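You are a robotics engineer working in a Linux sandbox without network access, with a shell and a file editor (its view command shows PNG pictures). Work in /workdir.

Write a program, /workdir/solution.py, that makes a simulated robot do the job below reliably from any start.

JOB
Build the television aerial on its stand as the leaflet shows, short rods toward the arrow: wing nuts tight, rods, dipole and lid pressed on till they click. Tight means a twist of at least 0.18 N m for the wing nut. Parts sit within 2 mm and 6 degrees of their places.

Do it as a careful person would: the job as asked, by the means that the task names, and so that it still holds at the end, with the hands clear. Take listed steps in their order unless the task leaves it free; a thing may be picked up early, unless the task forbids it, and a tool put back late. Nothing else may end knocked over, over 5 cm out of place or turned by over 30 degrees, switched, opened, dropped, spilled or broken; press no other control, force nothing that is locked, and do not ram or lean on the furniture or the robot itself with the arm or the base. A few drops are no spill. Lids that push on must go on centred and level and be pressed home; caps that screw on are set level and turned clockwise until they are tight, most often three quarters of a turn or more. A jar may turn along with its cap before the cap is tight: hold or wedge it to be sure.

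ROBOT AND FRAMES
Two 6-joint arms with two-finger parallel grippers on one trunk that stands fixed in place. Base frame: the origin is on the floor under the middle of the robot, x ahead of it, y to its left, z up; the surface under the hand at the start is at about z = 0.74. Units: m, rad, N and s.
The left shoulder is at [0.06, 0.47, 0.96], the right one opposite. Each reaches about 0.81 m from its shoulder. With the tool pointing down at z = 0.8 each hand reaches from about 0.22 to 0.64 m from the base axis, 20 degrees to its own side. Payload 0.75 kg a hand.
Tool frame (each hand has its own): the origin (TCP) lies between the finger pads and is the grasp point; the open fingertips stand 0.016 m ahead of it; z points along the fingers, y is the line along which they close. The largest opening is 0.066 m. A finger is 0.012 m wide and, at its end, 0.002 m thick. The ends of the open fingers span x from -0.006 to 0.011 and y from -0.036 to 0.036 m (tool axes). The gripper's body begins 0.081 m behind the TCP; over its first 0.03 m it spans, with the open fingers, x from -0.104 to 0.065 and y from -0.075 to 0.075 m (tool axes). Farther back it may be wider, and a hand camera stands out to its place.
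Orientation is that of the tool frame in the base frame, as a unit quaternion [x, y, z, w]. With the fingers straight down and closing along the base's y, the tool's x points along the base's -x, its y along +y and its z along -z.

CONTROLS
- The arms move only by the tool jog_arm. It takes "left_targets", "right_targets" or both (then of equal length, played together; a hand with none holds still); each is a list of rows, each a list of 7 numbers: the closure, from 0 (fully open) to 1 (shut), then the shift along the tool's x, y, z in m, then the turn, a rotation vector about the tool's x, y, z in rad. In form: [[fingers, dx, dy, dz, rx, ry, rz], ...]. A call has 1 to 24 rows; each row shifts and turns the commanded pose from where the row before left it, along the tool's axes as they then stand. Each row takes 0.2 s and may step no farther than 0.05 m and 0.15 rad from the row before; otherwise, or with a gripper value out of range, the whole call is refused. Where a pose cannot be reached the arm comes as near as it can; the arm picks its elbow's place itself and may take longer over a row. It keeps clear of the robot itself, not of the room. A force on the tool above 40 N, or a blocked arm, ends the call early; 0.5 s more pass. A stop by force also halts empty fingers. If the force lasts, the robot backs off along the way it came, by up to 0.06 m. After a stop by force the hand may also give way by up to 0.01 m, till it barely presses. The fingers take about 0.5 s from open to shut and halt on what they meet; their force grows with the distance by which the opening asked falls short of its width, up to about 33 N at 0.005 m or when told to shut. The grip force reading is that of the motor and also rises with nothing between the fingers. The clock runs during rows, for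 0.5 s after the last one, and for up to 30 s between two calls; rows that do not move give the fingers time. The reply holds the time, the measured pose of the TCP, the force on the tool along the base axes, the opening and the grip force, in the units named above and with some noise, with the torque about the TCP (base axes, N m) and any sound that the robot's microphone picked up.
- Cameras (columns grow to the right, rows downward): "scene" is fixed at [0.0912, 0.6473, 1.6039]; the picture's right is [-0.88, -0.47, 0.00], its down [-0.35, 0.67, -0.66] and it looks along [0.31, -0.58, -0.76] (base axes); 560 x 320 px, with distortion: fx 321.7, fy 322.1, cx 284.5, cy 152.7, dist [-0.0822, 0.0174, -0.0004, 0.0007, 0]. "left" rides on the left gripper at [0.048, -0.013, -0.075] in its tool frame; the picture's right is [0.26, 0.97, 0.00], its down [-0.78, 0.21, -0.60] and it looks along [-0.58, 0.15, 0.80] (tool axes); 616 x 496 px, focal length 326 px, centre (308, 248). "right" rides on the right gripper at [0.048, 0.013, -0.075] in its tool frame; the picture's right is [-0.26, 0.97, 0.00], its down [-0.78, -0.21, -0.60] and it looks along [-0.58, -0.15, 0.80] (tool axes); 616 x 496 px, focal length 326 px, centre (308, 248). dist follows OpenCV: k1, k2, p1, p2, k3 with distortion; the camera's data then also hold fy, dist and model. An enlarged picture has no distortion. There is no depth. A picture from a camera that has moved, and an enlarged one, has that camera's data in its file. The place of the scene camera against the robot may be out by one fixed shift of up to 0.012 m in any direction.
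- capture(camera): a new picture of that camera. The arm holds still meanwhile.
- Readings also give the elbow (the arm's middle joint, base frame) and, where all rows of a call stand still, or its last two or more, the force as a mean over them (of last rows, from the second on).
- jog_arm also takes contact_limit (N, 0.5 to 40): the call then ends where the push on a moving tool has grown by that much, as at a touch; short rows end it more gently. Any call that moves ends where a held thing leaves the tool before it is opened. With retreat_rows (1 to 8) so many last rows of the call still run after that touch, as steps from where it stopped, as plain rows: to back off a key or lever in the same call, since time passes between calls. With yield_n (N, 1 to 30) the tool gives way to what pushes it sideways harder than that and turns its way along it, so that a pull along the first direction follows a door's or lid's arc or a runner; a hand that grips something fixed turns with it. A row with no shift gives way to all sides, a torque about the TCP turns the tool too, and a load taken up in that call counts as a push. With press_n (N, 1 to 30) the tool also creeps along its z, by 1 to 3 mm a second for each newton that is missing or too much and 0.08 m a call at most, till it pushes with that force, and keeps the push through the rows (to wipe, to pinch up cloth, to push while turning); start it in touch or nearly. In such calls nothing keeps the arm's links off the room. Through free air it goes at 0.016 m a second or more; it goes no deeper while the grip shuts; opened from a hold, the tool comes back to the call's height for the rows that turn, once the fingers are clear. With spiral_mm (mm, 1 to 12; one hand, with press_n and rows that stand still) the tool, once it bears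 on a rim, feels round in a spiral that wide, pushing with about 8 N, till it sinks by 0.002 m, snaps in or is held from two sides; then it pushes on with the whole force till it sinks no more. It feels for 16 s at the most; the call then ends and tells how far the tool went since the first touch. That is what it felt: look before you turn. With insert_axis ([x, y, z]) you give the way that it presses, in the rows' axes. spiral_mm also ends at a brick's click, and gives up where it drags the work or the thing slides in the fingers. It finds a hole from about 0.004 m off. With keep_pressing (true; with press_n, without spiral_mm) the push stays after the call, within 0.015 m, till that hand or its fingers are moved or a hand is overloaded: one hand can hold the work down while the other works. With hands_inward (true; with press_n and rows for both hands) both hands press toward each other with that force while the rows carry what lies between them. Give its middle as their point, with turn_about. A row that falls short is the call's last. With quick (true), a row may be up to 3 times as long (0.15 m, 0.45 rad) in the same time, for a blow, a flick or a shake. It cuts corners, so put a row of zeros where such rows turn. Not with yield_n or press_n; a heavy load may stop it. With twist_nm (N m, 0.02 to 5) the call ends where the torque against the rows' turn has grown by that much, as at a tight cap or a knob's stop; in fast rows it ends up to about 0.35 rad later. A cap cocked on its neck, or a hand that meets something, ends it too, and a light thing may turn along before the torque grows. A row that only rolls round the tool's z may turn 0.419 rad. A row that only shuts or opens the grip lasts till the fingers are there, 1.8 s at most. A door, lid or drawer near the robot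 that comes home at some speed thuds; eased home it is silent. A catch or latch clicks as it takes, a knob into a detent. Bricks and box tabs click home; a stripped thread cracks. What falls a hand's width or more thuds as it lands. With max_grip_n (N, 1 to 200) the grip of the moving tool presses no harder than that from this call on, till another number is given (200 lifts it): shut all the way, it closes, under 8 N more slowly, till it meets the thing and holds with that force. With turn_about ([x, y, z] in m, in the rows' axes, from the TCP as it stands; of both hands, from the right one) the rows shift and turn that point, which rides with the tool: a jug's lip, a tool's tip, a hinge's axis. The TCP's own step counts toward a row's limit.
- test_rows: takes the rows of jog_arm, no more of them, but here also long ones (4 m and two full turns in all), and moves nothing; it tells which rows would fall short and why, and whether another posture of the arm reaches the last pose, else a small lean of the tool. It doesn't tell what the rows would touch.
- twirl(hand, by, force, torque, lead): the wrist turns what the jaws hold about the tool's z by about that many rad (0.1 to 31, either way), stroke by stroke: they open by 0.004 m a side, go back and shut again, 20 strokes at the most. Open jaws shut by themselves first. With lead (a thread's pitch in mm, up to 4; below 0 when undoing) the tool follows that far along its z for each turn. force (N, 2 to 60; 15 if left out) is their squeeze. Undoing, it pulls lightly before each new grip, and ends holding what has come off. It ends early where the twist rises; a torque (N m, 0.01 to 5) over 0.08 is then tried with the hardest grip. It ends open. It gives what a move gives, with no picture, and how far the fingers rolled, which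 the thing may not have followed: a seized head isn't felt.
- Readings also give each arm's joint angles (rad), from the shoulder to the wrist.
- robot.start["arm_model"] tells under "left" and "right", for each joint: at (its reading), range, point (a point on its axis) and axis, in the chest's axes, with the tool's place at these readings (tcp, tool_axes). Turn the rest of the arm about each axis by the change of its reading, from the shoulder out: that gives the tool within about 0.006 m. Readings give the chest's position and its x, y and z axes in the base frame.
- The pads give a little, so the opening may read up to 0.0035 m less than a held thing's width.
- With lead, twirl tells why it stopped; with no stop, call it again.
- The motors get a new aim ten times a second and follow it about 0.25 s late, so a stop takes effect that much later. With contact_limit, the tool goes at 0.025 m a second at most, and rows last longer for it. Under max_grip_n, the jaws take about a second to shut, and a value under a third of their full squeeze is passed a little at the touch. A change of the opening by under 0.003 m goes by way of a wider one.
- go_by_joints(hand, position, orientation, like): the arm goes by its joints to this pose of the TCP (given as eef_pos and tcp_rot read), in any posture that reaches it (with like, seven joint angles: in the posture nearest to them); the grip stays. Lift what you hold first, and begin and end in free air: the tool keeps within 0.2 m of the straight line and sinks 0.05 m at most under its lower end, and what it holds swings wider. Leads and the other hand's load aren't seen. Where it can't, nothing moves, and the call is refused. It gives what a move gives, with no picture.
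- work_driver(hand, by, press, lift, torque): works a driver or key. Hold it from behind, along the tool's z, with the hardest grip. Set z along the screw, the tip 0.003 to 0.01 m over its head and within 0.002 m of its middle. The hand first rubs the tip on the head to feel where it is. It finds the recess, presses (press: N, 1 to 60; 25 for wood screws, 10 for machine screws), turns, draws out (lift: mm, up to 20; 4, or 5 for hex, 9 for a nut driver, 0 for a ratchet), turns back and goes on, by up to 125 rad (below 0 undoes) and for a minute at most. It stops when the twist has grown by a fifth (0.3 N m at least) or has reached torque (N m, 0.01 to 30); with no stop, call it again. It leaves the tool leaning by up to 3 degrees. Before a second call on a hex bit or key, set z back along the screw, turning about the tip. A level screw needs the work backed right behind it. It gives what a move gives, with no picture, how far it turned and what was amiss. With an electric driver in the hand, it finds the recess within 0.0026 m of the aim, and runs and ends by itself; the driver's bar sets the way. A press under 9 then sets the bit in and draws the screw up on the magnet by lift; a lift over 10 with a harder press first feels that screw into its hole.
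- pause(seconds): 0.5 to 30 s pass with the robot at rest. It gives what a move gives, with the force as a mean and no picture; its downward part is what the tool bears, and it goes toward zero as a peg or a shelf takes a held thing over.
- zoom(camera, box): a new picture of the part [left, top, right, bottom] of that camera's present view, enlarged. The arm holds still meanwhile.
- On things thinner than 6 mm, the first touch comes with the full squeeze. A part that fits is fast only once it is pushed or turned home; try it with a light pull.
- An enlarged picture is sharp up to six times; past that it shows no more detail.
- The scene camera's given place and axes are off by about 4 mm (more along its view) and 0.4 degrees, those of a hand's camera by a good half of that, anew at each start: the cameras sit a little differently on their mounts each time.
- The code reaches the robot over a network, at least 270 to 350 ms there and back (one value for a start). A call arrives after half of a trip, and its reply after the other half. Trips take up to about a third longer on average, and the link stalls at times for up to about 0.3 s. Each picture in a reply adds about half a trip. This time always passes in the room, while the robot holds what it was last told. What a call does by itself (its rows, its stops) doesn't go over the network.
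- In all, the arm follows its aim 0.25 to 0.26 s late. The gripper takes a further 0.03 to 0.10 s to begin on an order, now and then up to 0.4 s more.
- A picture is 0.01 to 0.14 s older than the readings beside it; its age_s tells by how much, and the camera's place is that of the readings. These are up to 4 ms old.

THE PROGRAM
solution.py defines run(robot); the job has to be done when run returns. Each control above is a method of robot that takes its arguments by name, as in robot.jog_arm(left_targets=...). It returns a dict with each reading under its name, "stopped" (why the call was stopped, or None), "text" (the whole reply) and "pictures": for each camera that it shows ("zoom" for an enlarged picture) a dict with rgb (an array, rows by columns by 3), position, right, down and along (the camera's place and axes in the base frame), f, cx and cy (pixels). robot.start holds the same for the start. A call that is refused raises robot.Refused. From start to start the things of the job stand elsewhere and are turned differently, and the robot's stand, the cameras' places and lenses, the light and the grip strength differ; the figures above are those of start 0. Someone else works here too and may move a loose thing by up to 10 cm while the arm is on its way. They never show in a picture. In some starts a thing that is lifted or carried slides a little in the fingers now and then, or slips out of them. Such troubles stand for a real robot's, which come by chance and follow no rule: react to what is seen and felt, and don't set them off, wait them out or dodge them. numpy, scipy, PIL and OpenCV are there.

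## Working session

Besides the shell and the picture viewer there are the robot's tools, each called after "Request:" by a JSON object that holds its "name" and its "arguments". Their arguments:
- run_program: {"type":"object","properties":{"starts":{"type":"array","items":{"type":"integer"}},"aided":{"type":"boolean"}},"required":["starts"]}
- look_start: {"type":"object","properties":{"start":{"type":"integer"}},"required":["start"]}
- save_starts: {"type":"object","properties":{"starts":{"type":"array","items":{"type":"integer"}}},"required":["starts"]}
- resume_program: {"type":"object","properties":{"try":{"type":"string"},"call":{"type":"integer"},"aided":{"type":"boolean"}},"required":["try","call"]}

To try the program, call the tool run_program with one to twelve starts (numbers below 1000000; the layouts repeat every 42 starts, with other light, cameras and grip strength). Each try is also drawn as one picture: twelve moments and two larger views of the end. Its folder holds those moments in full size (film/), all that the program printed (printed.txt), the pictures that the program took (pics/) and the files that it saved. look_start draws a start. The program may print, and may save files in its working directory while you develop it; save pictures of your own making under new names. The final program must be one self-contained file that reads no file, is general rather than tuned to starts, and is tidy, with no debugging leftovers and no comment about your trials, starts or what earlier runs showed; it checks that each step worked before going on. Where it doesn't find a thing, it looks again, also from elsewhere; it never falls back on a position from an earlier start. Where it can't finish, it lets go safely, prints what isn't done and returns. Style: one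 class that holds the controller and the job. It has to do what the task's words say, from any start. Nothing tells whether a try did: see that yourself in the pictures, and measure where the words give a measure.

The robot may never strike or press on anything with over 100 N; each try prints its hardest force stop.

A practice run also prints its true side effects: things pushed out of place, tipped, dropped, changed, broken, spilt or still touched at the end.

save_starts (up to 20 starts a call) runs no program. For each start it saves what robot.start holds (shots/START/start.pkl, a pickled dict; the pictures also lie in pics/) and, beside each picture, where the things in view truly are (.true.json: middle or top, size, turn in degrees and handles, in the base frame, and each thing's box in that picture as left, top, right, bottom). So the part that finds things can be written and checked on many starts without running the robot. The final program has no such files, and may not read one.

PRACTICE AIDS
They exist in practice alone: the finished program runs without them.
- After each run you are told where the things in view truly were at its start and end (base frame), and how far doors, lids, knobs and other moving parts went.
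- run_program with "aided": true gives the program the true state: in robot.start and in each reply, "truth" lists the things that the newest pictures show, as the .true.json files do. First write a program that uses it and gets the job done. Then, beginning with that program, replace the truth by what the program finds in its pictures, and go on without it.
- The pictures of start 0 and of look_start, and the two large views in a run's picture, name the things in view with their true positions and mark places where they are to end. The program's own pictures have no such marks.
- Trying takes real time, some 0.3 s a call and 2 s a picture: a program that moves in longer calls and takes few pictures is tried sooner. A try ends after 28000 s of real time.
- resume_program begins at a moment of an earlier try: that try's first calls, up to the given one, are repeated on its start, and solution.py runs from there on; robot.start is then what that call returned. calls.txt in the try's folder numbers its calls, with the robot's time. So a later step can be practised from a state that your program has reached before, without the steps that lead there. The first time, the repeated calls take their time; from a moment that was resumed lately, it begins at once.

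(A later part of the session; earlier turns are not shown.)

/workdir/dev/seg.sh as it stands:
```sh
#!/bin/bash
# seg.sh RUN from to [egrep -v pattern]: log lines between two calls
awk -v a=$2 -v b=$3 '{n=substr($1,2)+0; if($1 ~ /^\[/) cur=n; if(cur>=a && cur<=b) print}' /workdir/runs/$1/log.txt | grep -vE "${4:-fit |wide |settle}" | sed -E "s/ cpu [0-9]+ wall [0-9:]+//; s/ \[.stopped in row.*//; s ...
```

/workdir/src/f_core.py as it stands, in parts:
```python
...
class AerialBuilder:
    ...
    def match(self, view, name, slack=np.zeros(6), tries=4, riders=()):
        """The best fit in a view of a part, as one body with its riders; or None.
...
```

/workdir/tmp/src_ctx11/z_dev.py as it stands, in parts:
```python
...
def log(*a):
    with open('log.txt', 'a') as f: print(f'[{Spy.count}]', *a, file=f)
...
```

```bash
cd /workdir; sed -n 1,130p src/a_base.py; cat src/c_parts.py
```

```text
"""Builds the television aerial on its stand, in the order of the leaflet.

The parts are found in the hand cameras' pictures by fitting their edges. One Kalman filter keeps the poses of all
parts together with the errors of both arms, so that each picture also tells where the hand truly is.
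"""
import itertools
import math
import re
from types import SimpleNamespace as Rec

import cv2
import numpy as np
from scipy.spatial import cKDTree
from scipy.spatial.transform import Rotation

# ---------------------------------------------------------------- frames
MM, DEG = 1e-3, np.pi / 180
UP = np.array([0.0, 0.0, 1.0])
DOWN = np.diag([-1.0, 1.0, -1.0])


def rx(a):
    c, s = math.cos(a), math.sin(a)
    return np.array([[1, 0, 0], [0, c, -s], [0, s, c]])


def ry(a):
    c, s = math.cos(a), math.sin(a)
    return np.array([[c, 0, s], [0, 1, 0], [-s, 0, c]])


def rz(a):
    c, s = math.cos(a), math.sin(a)
    return np.array([[c, -s, 0], [s, c, 0], [0, 0, 1]])


def turn(vector):
    return cv2.Rodrigues(np.array(vector, float))[0]


def rotvec(R):
    v = np.array([R[2, 1] - R[1, 2], R[0, 2] - R[2, 0], R[1, 0] - R[0, 1]]) / 2
    s, c = math.sqrt(v @ v), (R[0, 0] + R[1, 1] + R[2, 2] - 1) / 2
    if c < -0.9:
        return Rotation.from_matrix(R).as_rotvec()
    return v * (math.atan2(s, c) / s) if s > 1e-12 else v


def frame(R=None, p=(0, 0, 0)):
    T = np.eye(4)
    if R is not None:
        T[:3, :3] = R
    T[:3, 3] = p
    return T


def shift(x=0.0, y=0.0, z=0.0):
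    return frame(None, (x, y, z))


def inv(T):
    return frame(T[:3, :3].T, -T[:3, :3].T @ T[:3, 3])


def norm(v):
    return float(np.linalg.norm(v))


def unit(v):
    return np.asarray(v, float) / norm(v)


def move(T, points):
    return points @ T[:3, :3].T + T[:3, 3]


def nudge(T, x):
    """T after a shift x[:3] and a turn x[3:] in its own axes."""
    return T @ frame(turn(x[3:]), x[:3])


def offset(T, U):
    """The nudge that takes T to U."""
    D = inv(T) @ U
    return np.concatenate([D[:3, 3], rotvec(D[:3, :3])])


def adjoint(T):
    """Carries a nudge of a frame over to the frame that lies at T in it."""
    R, (x, y, z) = T[:3, :3].T, T[:3, 3]
    A = np.zeros((6, 6))
    A[:3, :3] = A[3:, 3:] = R
    A[:3, 3:] = R @ np.array([[0, z, -y], [-z, 0, x], [y, -x, 0]])
    return A


def spread(*values):
    """Six standard deviations from mm and degrees."""
    return np.array(values, float) * [MM, MM, MM, DEG, DEG, DEG]


def heading(T):
    return math.atan2(T[1, 0] - T[0, 1], T[0, 0] + T[1, 1])


def tilt(T):
    return math.acos(min(1.0, max(-1.0, T[2, 2])))


def wrap(angle, period=2 * np.pi):
    return (angle + period / 2) % period - period / 2


def tool_axes(yaw, pitch=0.0, roll=0.0):
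    """Fingers down and closing along y, then leaned about that line (pitch), across it (roll) and turned."""
    return rz(yaw) @ rx(roll) @ ry(-pitch) @ DOWN


def lifted(T, height):
    return shift(z=height) @ T


def backed(T, distance):
    return T @ shift(z=-distance)


def turned(T, vector, point):
    """T turned about a point, both in the base frame."""
    R = turn(vector)
    return frame(R, point - R @ point) @ T
def legs(length, height):
    """The two legs of a clip, which straddle the boom."""
    return [p for s in (-1, 1) for p in prism([(s * 11.1, 0), (s * 9.7, 0), (s * 7.9, 1.6), (s * 7.9, height), (s * 11.1, height)],
                                              -length, length, 'x', w=0.6)]


def stud(x, foot, top):
    return tube((x, 0, foot), (x, 0, top - 1), 2.8, ends=(0.5, 0)) + ring((x, 0, top), 2.0, rim=True)


def rod_shape(half):
    return (box(-7, 7, -11.1, 11.1, 9.1, 23, 1.3, w=2) + legs(7, 9.1)
            + [p for s in (-1, 1) for p in tube((0, s * 11.1, 16), (0, s * half, 16), 4.7, ends=(1, 2), vague=1.2)])


def stand_shape():
    arrow = [(89.6, -9.2), (124.6, -9.2), (124.6, -22.4), (155, 0), (124.6, 22.4), (124.6, 9.2), (89.6, 9.2)]
    return (box(-170, 170, -42.5, 42.5, 0, 8.5, 2) + tube((-10.1, 0, 8.5), (-10.1, 0, 79.8), 12.4, ends=(0.5, 0))
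            + box(-50.2, 30, -13.3, 13.3, 79.8, 85.8, 1.8) + stud(-35.1, 85.8, 112) + stud(14.9, 85.8, 112)
            + outline([(x, y, 8.6) for x, y in arrow]))


def boom_shape(sides=1.0):
    holes = [ring((x, 0, 15), 3.35 if abs(x) == 25 else 2.37, w=3) for x in (-125, -68, -25, 25, 70, 125, 180, 235, 290)]
    ends = [outline([(x, -7.5, 15), (x, 7.5, 15)]) for x in (-279.5, 305.5)] if sides < 1 else []
    return box(-279.5, 305.5, -7.5, 7.5, 0, 15, w=sides) + stud(-265, 15, 28) + sum(holes + ends, [])


def clamp_shape():
    return (box(-37.5, 37.5, -11.1, 11.1, 9, 12) + box(-37.5, 37.5, -11.1, -7.9, 0, 9) + box(-37.5, 37.5, 7.9, 11.1, 0, 9)
            + [p for x in (-25, 25) for p in ring((x, 0, 12), 3.7, w=2) + ring((x, 0, 9), 3.7, (0, 0, -1), 2)])


def nut_shape():
    wing = [(5.3, 0), (12.25, 4.5), (16, 12.2), (14.5, 19), (9.35, 19), (5.3, 9.5)]
    return (tube((0, 0, 0), (0, 0, 9), 7.26) + ring((0, 0, 9), 3.3) + ring((0, 0, 0), 3.3, (0, 0, -1))
            + [p for s in (-1, 1) for p in prism([(s * x, z) for x, z in wing], -1.5, 1.5, 'y')])


def bracket_shape():
    pieces = box(-24.6, 25.4, -7.4, 7.4, 9.5, 13) + ring((-44.5, 0, 13), 3.5, w=2)
    for x0, x1 in ((-55.5, -24.6), (25.4, 43.3)):
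        pieces += box(x0, x1, -11, 11, 9.5, 13) + box(x0, x1, -11, -8.1, 0, 9.5) + box(x0, x1, 8.1, 11, 0, 9.5)
    for x, top in STEPS:
        pieces += box(x - 12, x + 12, -7.4, 7.4, top - 12, top) + ring((x, 0, top), 2.4, w=2)
        if top > 25:
            pieces += box(x - 12, x - 7, -7, 7, 13, top - 12)
    return pieces


def dipole_shape():
    pieces = (box(-22.3, 22.3, -27, 27, 14.8, 22, 2.7) + box(-18.5, 18.5, -23.5, 23.5, 22, 28) + legs(20, 14.8)
              + outline([(14.5, 19.5, 28), (-14.5, 19.5, 28), (-14.5, -19.5, 28), (14.5, -19.5, 28)]))
    for s in (-1, 1):
        bow = [(16.45 * np.cos(a), s * (108 + 16.45 * np.sin(a)), 17.25) for a in np.linspace(0, np.pi, 5)]
        path = [(16.45, s * 27, 17.25)] + bow + [(-16.45, s * 27, 17.25)]
        for a, b in zip(path, path[1:]):
            pieces += tube(a, b, 2.85, ends=(0, 0), vague=0.6)
    return pieces


def balun_shape():
    return box(-14, 14, -19, 19, 0, 1.3) + box(-8, 8, -10.6, 10.6, -2, 20, 3.4) + ring((0, 14.2, 1.5), 3) + ring((0, -14.2, 1.5), 3)


def lid_shape():
    return box(-22, 22, -27, 27, 0, 24, 1) + outline([(x, y, 0) for x, y in ((19, 24), (-19, 24), (-19, -24), (19, -24))], (0, 0, -1))


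def finger_shape(s, apart=0.0):
    """A finger in the tool's frame, on side s and that many mm from the middle."""
    tip, root, knuckle, carrier = [(x0, x1, s * (apart + y0), s * (apart + y1), z) for x0, x1, y0, y1, z in (
        (-1.5, 8.6, 0.2, 1.7, 15.7), (-17.5, 17.5, 4.5, 22.2, -30), (-27, 29, 3, 25, -42), (-33, 29, 4, 25, -62))]
    return loft(tip, root) + loft(root, knuckle, w=0) + loft(knuckle, carrier, w=0)


STEPS = ((-4.5, 25), (19.5, 59), (43.4, 93))
ROD_LENGTHS = {'reflector': 139, 'red': 84, 'yellow': 74, 'green': 64}
SHAPES = {kind: assemble(pieces) for kind, pieces in {
    'stand': stand_shape(), 'boom': boom_shape(), 'clamp': clamp_shape(), 'nut': nut_shape(), 'bracket': bracket_shape(),
    'dipole': dipole_shape(), 'balun': balun_shape(), 'lid': lid_shape(),
    **{kind: rod_shape(half) for kind, half in ROD_LENGTHS.items()}}.items()}
FINGERS = {s: assemble(finger_shape(s)) for s in (-1, 1)}
TABLE, MAT, MAT_SIZE, WORK_AREA = 0.740, 0.747, np.array([0.36, 0.9]), np.array([0.33, 0.72])
MAT_SHAPE = assemble(box(-180, 180, -450, 450, -2, 0))
SINGLE = ('stand', 'boom', 'clamp', 'bracket', 'dipole', 'balun', 'lid')
```

```bash
cd /workdir; cat dev/story.sh dev/sg.sh dev/q2.py dev/ed.py; ls runs | tail -14; ls dev; bash dev/story.sh 036_start17 | head -80
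```

```text
#!/bin/bash
# story.sh RUN [from to]: the main events of a run
grep -E "WAY|CLEARING|take |CHECKPOINT|SETBACK|PECK|NUT|SCREW|PLACED|accepted|reply|GAVE|mount |LAYOUT" runs/$1/log.txt | sed -E 's/ cpu [0-9]+ wall [0-9:]+//; s/CHECKPOINT/CP/; s/ \[.stopped in row.*//; s/; the commanded pose is now the measured one//' | awk -v a=${2:-0} -v b=${3:-99999} '{n=substr($1,2)+0; if(n>=a && n<=b) print}' | cut -c1-${W:-150}
#!/bin/bash
# compact variant of seg.sh
W=400 bash /workdir/dev/seg.sh "$@" | sed -E "s/ M \[[^]]*\]//; s/ lag \[[^]]*\]//; s/ w ([0-9.]+) [0-9.]+/ w\1/; s/, 'foot_top_z'.*//; s/, /,/g; s/reply jog_arm None//; s/(room -?[0-9.]{6})[0-9]+/\1/" | cut -c1-${WW:-130}
exec(open('/workdir/dev/q1.py').read().split("if __name__")[0])
def st(run,tag): return revive(R,sorted(glob.glob(f'/workdir/runs/{run}/state/*{tag}*'))[-1])
def sub(path, a, b, n=1):
    path='/workdir/src/'+path if '/' not in path else path
    s=open(path).read(); assert s.count(a)==n, (path, a, s.count(a)); open(path,'w').write(s.replace(a,b))
def between(path, a, b, new):
    path='/workdir/src/'+path if '/' not in path else path
    s=open(path).read(); i=s.index(a); j=s.index(b,i) if b else len(s); open(path,'w').write(s[:i]+new+s[j:])
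035_start6
035_start8
036_start0
036_start1
036_start10
036_start12
036_start14
036_start15
036_start17
036_start19
036_start2
036_start5
036_start7
036_start9
P.json
c1.py
c2.py
e1.py
e2.py
ed.py
ex.py
exp1.py
exp2.py
exp3.py
exp4.py
exp5.py
hand.py
k1.py
k2.py
k3.py
k4.py
k5.py
kin.py
layouts.py
look1.py
m1.py
m2.py
m3.py
m4.py
m5.py
mont.py
n1.py
p1.py
p2.py
p3.py
p4.py
p5.py
p6.py
plot.py
pv.py
q1.py
q2.py
r31.py
r31b.py
s1.py
s10.py
s1all.sh
s2.py
s3.py
s4.py
s5.py
s6.py
s7.py
s8.py
s9.py
seg.sh
sg.sh
shapes.py
sheet.py
story.sh
tool.py
vis.py
w1.py
w2.py
[29] accepted lid 1.67 [466.  -99.  747.6] yaw -84.2 up [-0.4  0.4] 3 low 747
[29] accepted dipole 0.78 [356.5 -31.8 745.8] yaw 0.5 up [ 2.3 -0. ] 3 low 745
[29] accepted stand 1.04 [462.7 114.8 747.2] yaw -89.7 up [-0.2 -0.1] 4 low 747
[29] accepted red 1 1.13 [ 431.9 -299.5  744.9] yaw -85.1 up [ 1.3 -0.4] 3 low 745
[29] accepted red 2 0.41 [ 347.  -211.2  744.2] yaw -89.6 up [-0.8  5.6] 0 low 743
[29] accepted yellow 1 0.87 [ 657.7 -234.5  738.7] yaw 7.6 up [-3.1  1.4] 3 low 738
[29] accepted clamp 0.71 [358.  190.2 748.7] yaw 90.6 up [ 3.5 -0.5] 2 low 748
[29] accepted yellow 2 0.44 [ 347.4 -257.6  744.4] yaw -89.7 up [-1.5  0.6] 0 low 744
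[29] accepted green 1 0.87 [ 540.5 -421.8  745.1] yaw -65.9 up [-3.5 -2.6] 4 low 744
[29] accepted green 2 0.99 [ 533.9 -238.3  740. ] yaw -113.9 up [ 4.6 -2.1] 3 low 739
[29] accepted balun 0.84 [ 592.4 -128.4  747.9] yaw 125.3 up [-1.4  0.4] 3 low 746
[29] accepted reflector 1 1.33 [446.  538.5 743.4] yaw -89.9 up [-0.7  0.4] 3 low 743
[29] accepted reflector 2 0.75 [581.1 434.  747.8] yaw -86.3 up [-1.3 -0.4] 3 low 748
[29] accepted reflector 3 1.7 [588.7 241.9 747.5] yaw -177.8 up [-2.5  0.9] 4 low 747
[29] accepted bracket 0.83 [356.4 331.  747.4] yaw -89.6 up [ 0.  -0.5] 3 low 747
[29] accepted boom 0.69 [289.5 124.4 747.6] yaw -89.4 up [-1.3 -0.2] 2 low 747
[29] accepted nut 1 1.24 [531.2 254.6 746.4] yaw 99.0 up [-0.9  0.3] 5 low 746
[29] accepted nut 2 1.15 [436.5 373.3 746.6] yaw 13.1 up [-0.2  0.3] 4 low 747
[34] accepted nut 3 2.51 [377.3 427.3 746.5] yaw 121.2 up [ 0.  -0.3] 6 low 746
[34] LAYOUT [] 
[34] CP survey t 118.0
[34] WAY boom left 0.0 direct (0, 0)
[34] CLEARING lid right (0, 0)
[38] take lid right change [ 0.4 -0.1  0.3  0.1  0.4  0. ] opening 0.058 lean 0
[52] WAY boom left 0.0 direct (0, 0)
[52] CLEARING nut 2 left (0, 0)
[55] take nut 2 left change [-0.8  0.3  0.2  0.1 -0.  -0.7] opening 0.029 lean 0
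[69] WAY boom left 0.0 direct (0, 0)
[72] take boom left change [-3.  -3.8 -1.1 -0.5 -0.2  0.1] opening 0.029 lean 0
[80] mount boom left cost 0.0 ['stand']
[89] CP hover boom t 273.1
[98] PECK boom [0. 0.] [ 0.6 -0.1  1.8  0.4 -0.5 -0. ] False None
[102] CP set boom t 288.8
[104] PLACED boom True [ 1.1  0.2  0.2 -1.3  0.   0.1] False
[105] CP done boom t 290.1
[105] WAY clamp left 0.0 direct (0, 0)
[107] take clamp left change [ 1.   0.4 -0.5 -0.5  0.4  0. ] opening 0.036 lean 0
[115] mount clamp left cost 0.0 ['boom', 'stand']
[121] CP hover clamp t 322.0
[130] PECK clamp [0. 0.] [-0.2 -0.5 12.2  0.1  0.7 -0.2] False None
[142] PECK clamp [0. 0.] [ 0.6  0.6 10.5  0.4 -1.5 -0.1] False 1.2
[150] PECK clamp [ 0.  -1.2] [-0.4 -1.8 12.1  0.2  1.3  0.3] False -0.1
[161] PECK clamp [0.  1.2] [ 0.5  0.6 10.8  0.8 -1.7  0.1] False 1.3
[173] PECK clamp [-1.2  0. ] [-0.7 -1.6 11.4  0.2  1.8  0. ] False 0.4
[187] PECK clamp [1.2 0. ] [ 1.2  0.5 -0.5 -0.1 -0.4 -0. ] False 12.2
[191] CP set clamp t 398.7
[193] PLACED clamp True [ 0.3  0.  -0.   0.6  0.4  0. ] False
[194] CP done clamp t 400.0
[194] WAY nut 2 left 0.1 direct (0, 0)
[197] take nut 2 left change [ 1.7 -0.7  0.   0.1 -0.1  0.4] opening 0.029 lean 8
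[203] mount nut 2 left cost 0.0 ['boom', 'stand', 'clamp']
[208] CP hover nut 2 t 436.9
[215] PECK nut 2 [0.04 5.  ] [-0.6  5.1  3.4 -0.4  0.3 -0.1] False None
[228] PECK nut 2 [0. 0.] [-0.2  0.4  2.8 -0.4 -0.6 -0.1] False 0.4
[240] PECK nut 2 [0. 0.] [ 0.4  0.3  1.9 -0.6 -0.6  0.5] False 1.2
[248] PECK nut 2 [ 0.  -1.2] [-0.5 -1.   3.5  0.7  1.7  0. ] False 0.2
[260] PECK nut 2 [0.  1.2] [-1.1  1.1  3.5  0.5 -0.7  0.1] False 0.7
[273] PECK nut 2 [-1.2  0. ] [-2.5 -0.3  3.5 -0.2  0.1  0.1] False 0.4
[285] PECK nut 2 [1.2 0. ] [-0.1 -0.4  0.3 -0.5 -0.6  0. ] False 3.4
[289] CP set nut 2 t 525.4
[289] SCREW nut 2 left cost 0.1 room 3.9 lean 5
[291] NUT nut 2 3.8 False
[310]    reply jog_arm stopped in row 11 (left hand): the held thing left the tool
[325]    reply jog_arm stopped in row 6 (left hand): the torque grew by the amount asked
[333] NUT nut 2 -1.9 True
[334] CP done nut 2 t 639.9
[334] WAY nut 3 left 0.0 direct (0, 0)
[337] take nut 3 left change [-0.7  0.   0.2  0.1  0.2 -0. ] opening 0.029 lean 0
[344] mount nut 3 left cost 0.0 ['boom', 'stand', 'clamp', 'nut 2']
[352] CP hover nut 3 t 684.0
[355] PECK nut 3 [-0.07 -5.  ] [ 0.3 -5.5  2.4  0.5 -0.2 -0.2] False None
[368] PECK nut 3 [0. 0.] [-0.5 -1.  -0.8  0.1 -0.2 -0.4] False 3.6
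[372] CP set nut 3 t 707.6
[372] SCREW nut 3 left cost 0.0 room 5.6 lean 0
[374] NUT nut 3 6.2 False
[407]    reply jog_arm stopped in row 6 (left hand): the torque grew by the amount asked
[408]    reply jog_arm stopped in row 2 (left hand): the held thing left the tool
[415] NUT nut 3 0.9 True
[416] CP done nut 3 t 818.8
[416] WAY bracket left 0.1 direct (0, 0)
```

```bash
cd /workdir; cat runs/036_*/log.txt | grep SETBACK | sed -E "s/^\[[0-9]+\] //; s/ [0-9] / /" | cut -c1-100 | sort | uniq -c | sort -rn | head -40; python3 - <<'E'
import re,glob,collections
import numpy as np
sc=collections.defaultdict(list)
for f in glob.glob('runs/036_*/log.txt'):
    held=None; g=False
    for l in open(f):
        m=re.match(r'\[\d+\] take (.*) (left|right) change',l)
        if m: cand=m.group(1)
        if 'gripped' in l: held=cand; first=True
        m=re.match(r'\[(\d+)\]   fit (.*?) (ok|BAD|none)(?: score ([\d.]+))?',l)
        if m and held and m.group(2)==held and first:
            sc[held.split()[0]].append(float(m.group(4) or 0)); first=False
for k,v in sc.items(): print(k,len(v),np.sort(v)[:8], np.median(v))
E
```

```text
     80 SETBACK StopIteration() Traceback (most recent call last):
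     10 SETBACK RuntimeError('the hand was stopped on its way') 
      7 SETBACK RuntimeError('the place is out of reach') 
      5 SETBACK RuntimeError('the reflector does not go on') 
      5 SETBACK RuntimeError('the red is not to be seen in the fingers') 
      4 SETBACK RuntimeError('there is no way to take the reflector 3') 
      4 SETBACK RuntimeError('there is no way to take the nut 2') 
      4 SETBACK RuntimeError('there is no way to take the nut 1') 
      4 SETBACK RuntimeError('the dipole has not stayed on its seat') 
      3 SETBACK RuntimeError('the fingers have missed the nut 3') 
      3 SETBACK RuntimeError('the boom does not go on') 
      3 SETBACK RuntimeError('no free way for the hand') 
      3 SETBACK RuntimeError('no bracket is to be found') 
      2 SETBACK RuntimeError('the nut has not stayed on its seat') 
      2 SETBACK RuntimeError('the lid does not go on') 
      2 SETBACK RuntimeError('the fingers have missed the reflector 2') 
      2 SETBACK RuntimeError('the fingers have missed the reflector 1') 
      2 SETBACK RuntimeError('the fingers have missed the nut 2') 
      2 SETBACK RuntimeError('the dipole is not where it was') 
      2 SETBACK RuntimeError('the boom is not where it was') 
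      2 SETBACK RuntimeError('no nut is to be found') 
      1 SETBACK RuntimeError('there is no way to take the dipole') 
      1 SETBACK RuntimeError('the yellow has not stayed on its seat') 
      1 SETBACK RuntimeError('the reflector has not stayed on its seat') 
      1 SETBACK RuntimeError('the red does not go on') 
      1 SETBACK RuntimeError('the nut does not go on') 
      1 SETBACK RuntimeError('the lid has slipped out') 
      1 SETBACK RuntimeError('the lid has not stayed on its seat') 
      1 SETBACK RuntimeError('the fingers have missed the nut 1') 
      1 SETBACK RuntimeError('the fingers have missed the dipole') 
      1 SETBACK RuntimeError('the fingers have missed the clamp') 
      1 SETBACK RuntimeError('the fingers have missed the balun') 
      1 SETBACK RuntimeError('the bracket is not where it was') 
      1 SETBACK RuntimeError('the balun has not stayed on its seat') 
boom 15 [0.49 0.53 0.55 0.58 0.6  0.67 0.71 0.72] 0.72
clamp 18 [0.42 0.42 0.43 0.49 0.52 0.55 0.56 0.57] 0.57
nut 46 [0.2  0.2  0.21 0.3  0.35 0.35 0.37 0.37] 0.42
bracket 16 [0.42 0.45 0.45 0.46 0.47 0.5  0.5  0.53] 0.53
lid 20 [0.42 0.5  0.51 0.52 0.54 0.57 0.57 0.57] 0.585
balun 17 [0.45 0.48 0.5  0.5  0.5  0.52 0.52 0.52] 0.53
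dipole 13 [0.4  0.42 0.52 0.53 0.54 0.54 0.55 0.55] 0.55
reflector 30 [0.49 0.49 0.49 0.52 0.52 0.52 0.53 0.54] 0.585
green 6 [0.55 0.61 0.61 0.61 0.61 0.64] 0.61
red 15 [0.54 0.55 0.56 0.56 0.57 0.58 0.59 0.6 ] 0.6
yellow 9 [0.52 0.55 0.57 0.57 0.58 0.59 0.59 0.59] 0.58
```

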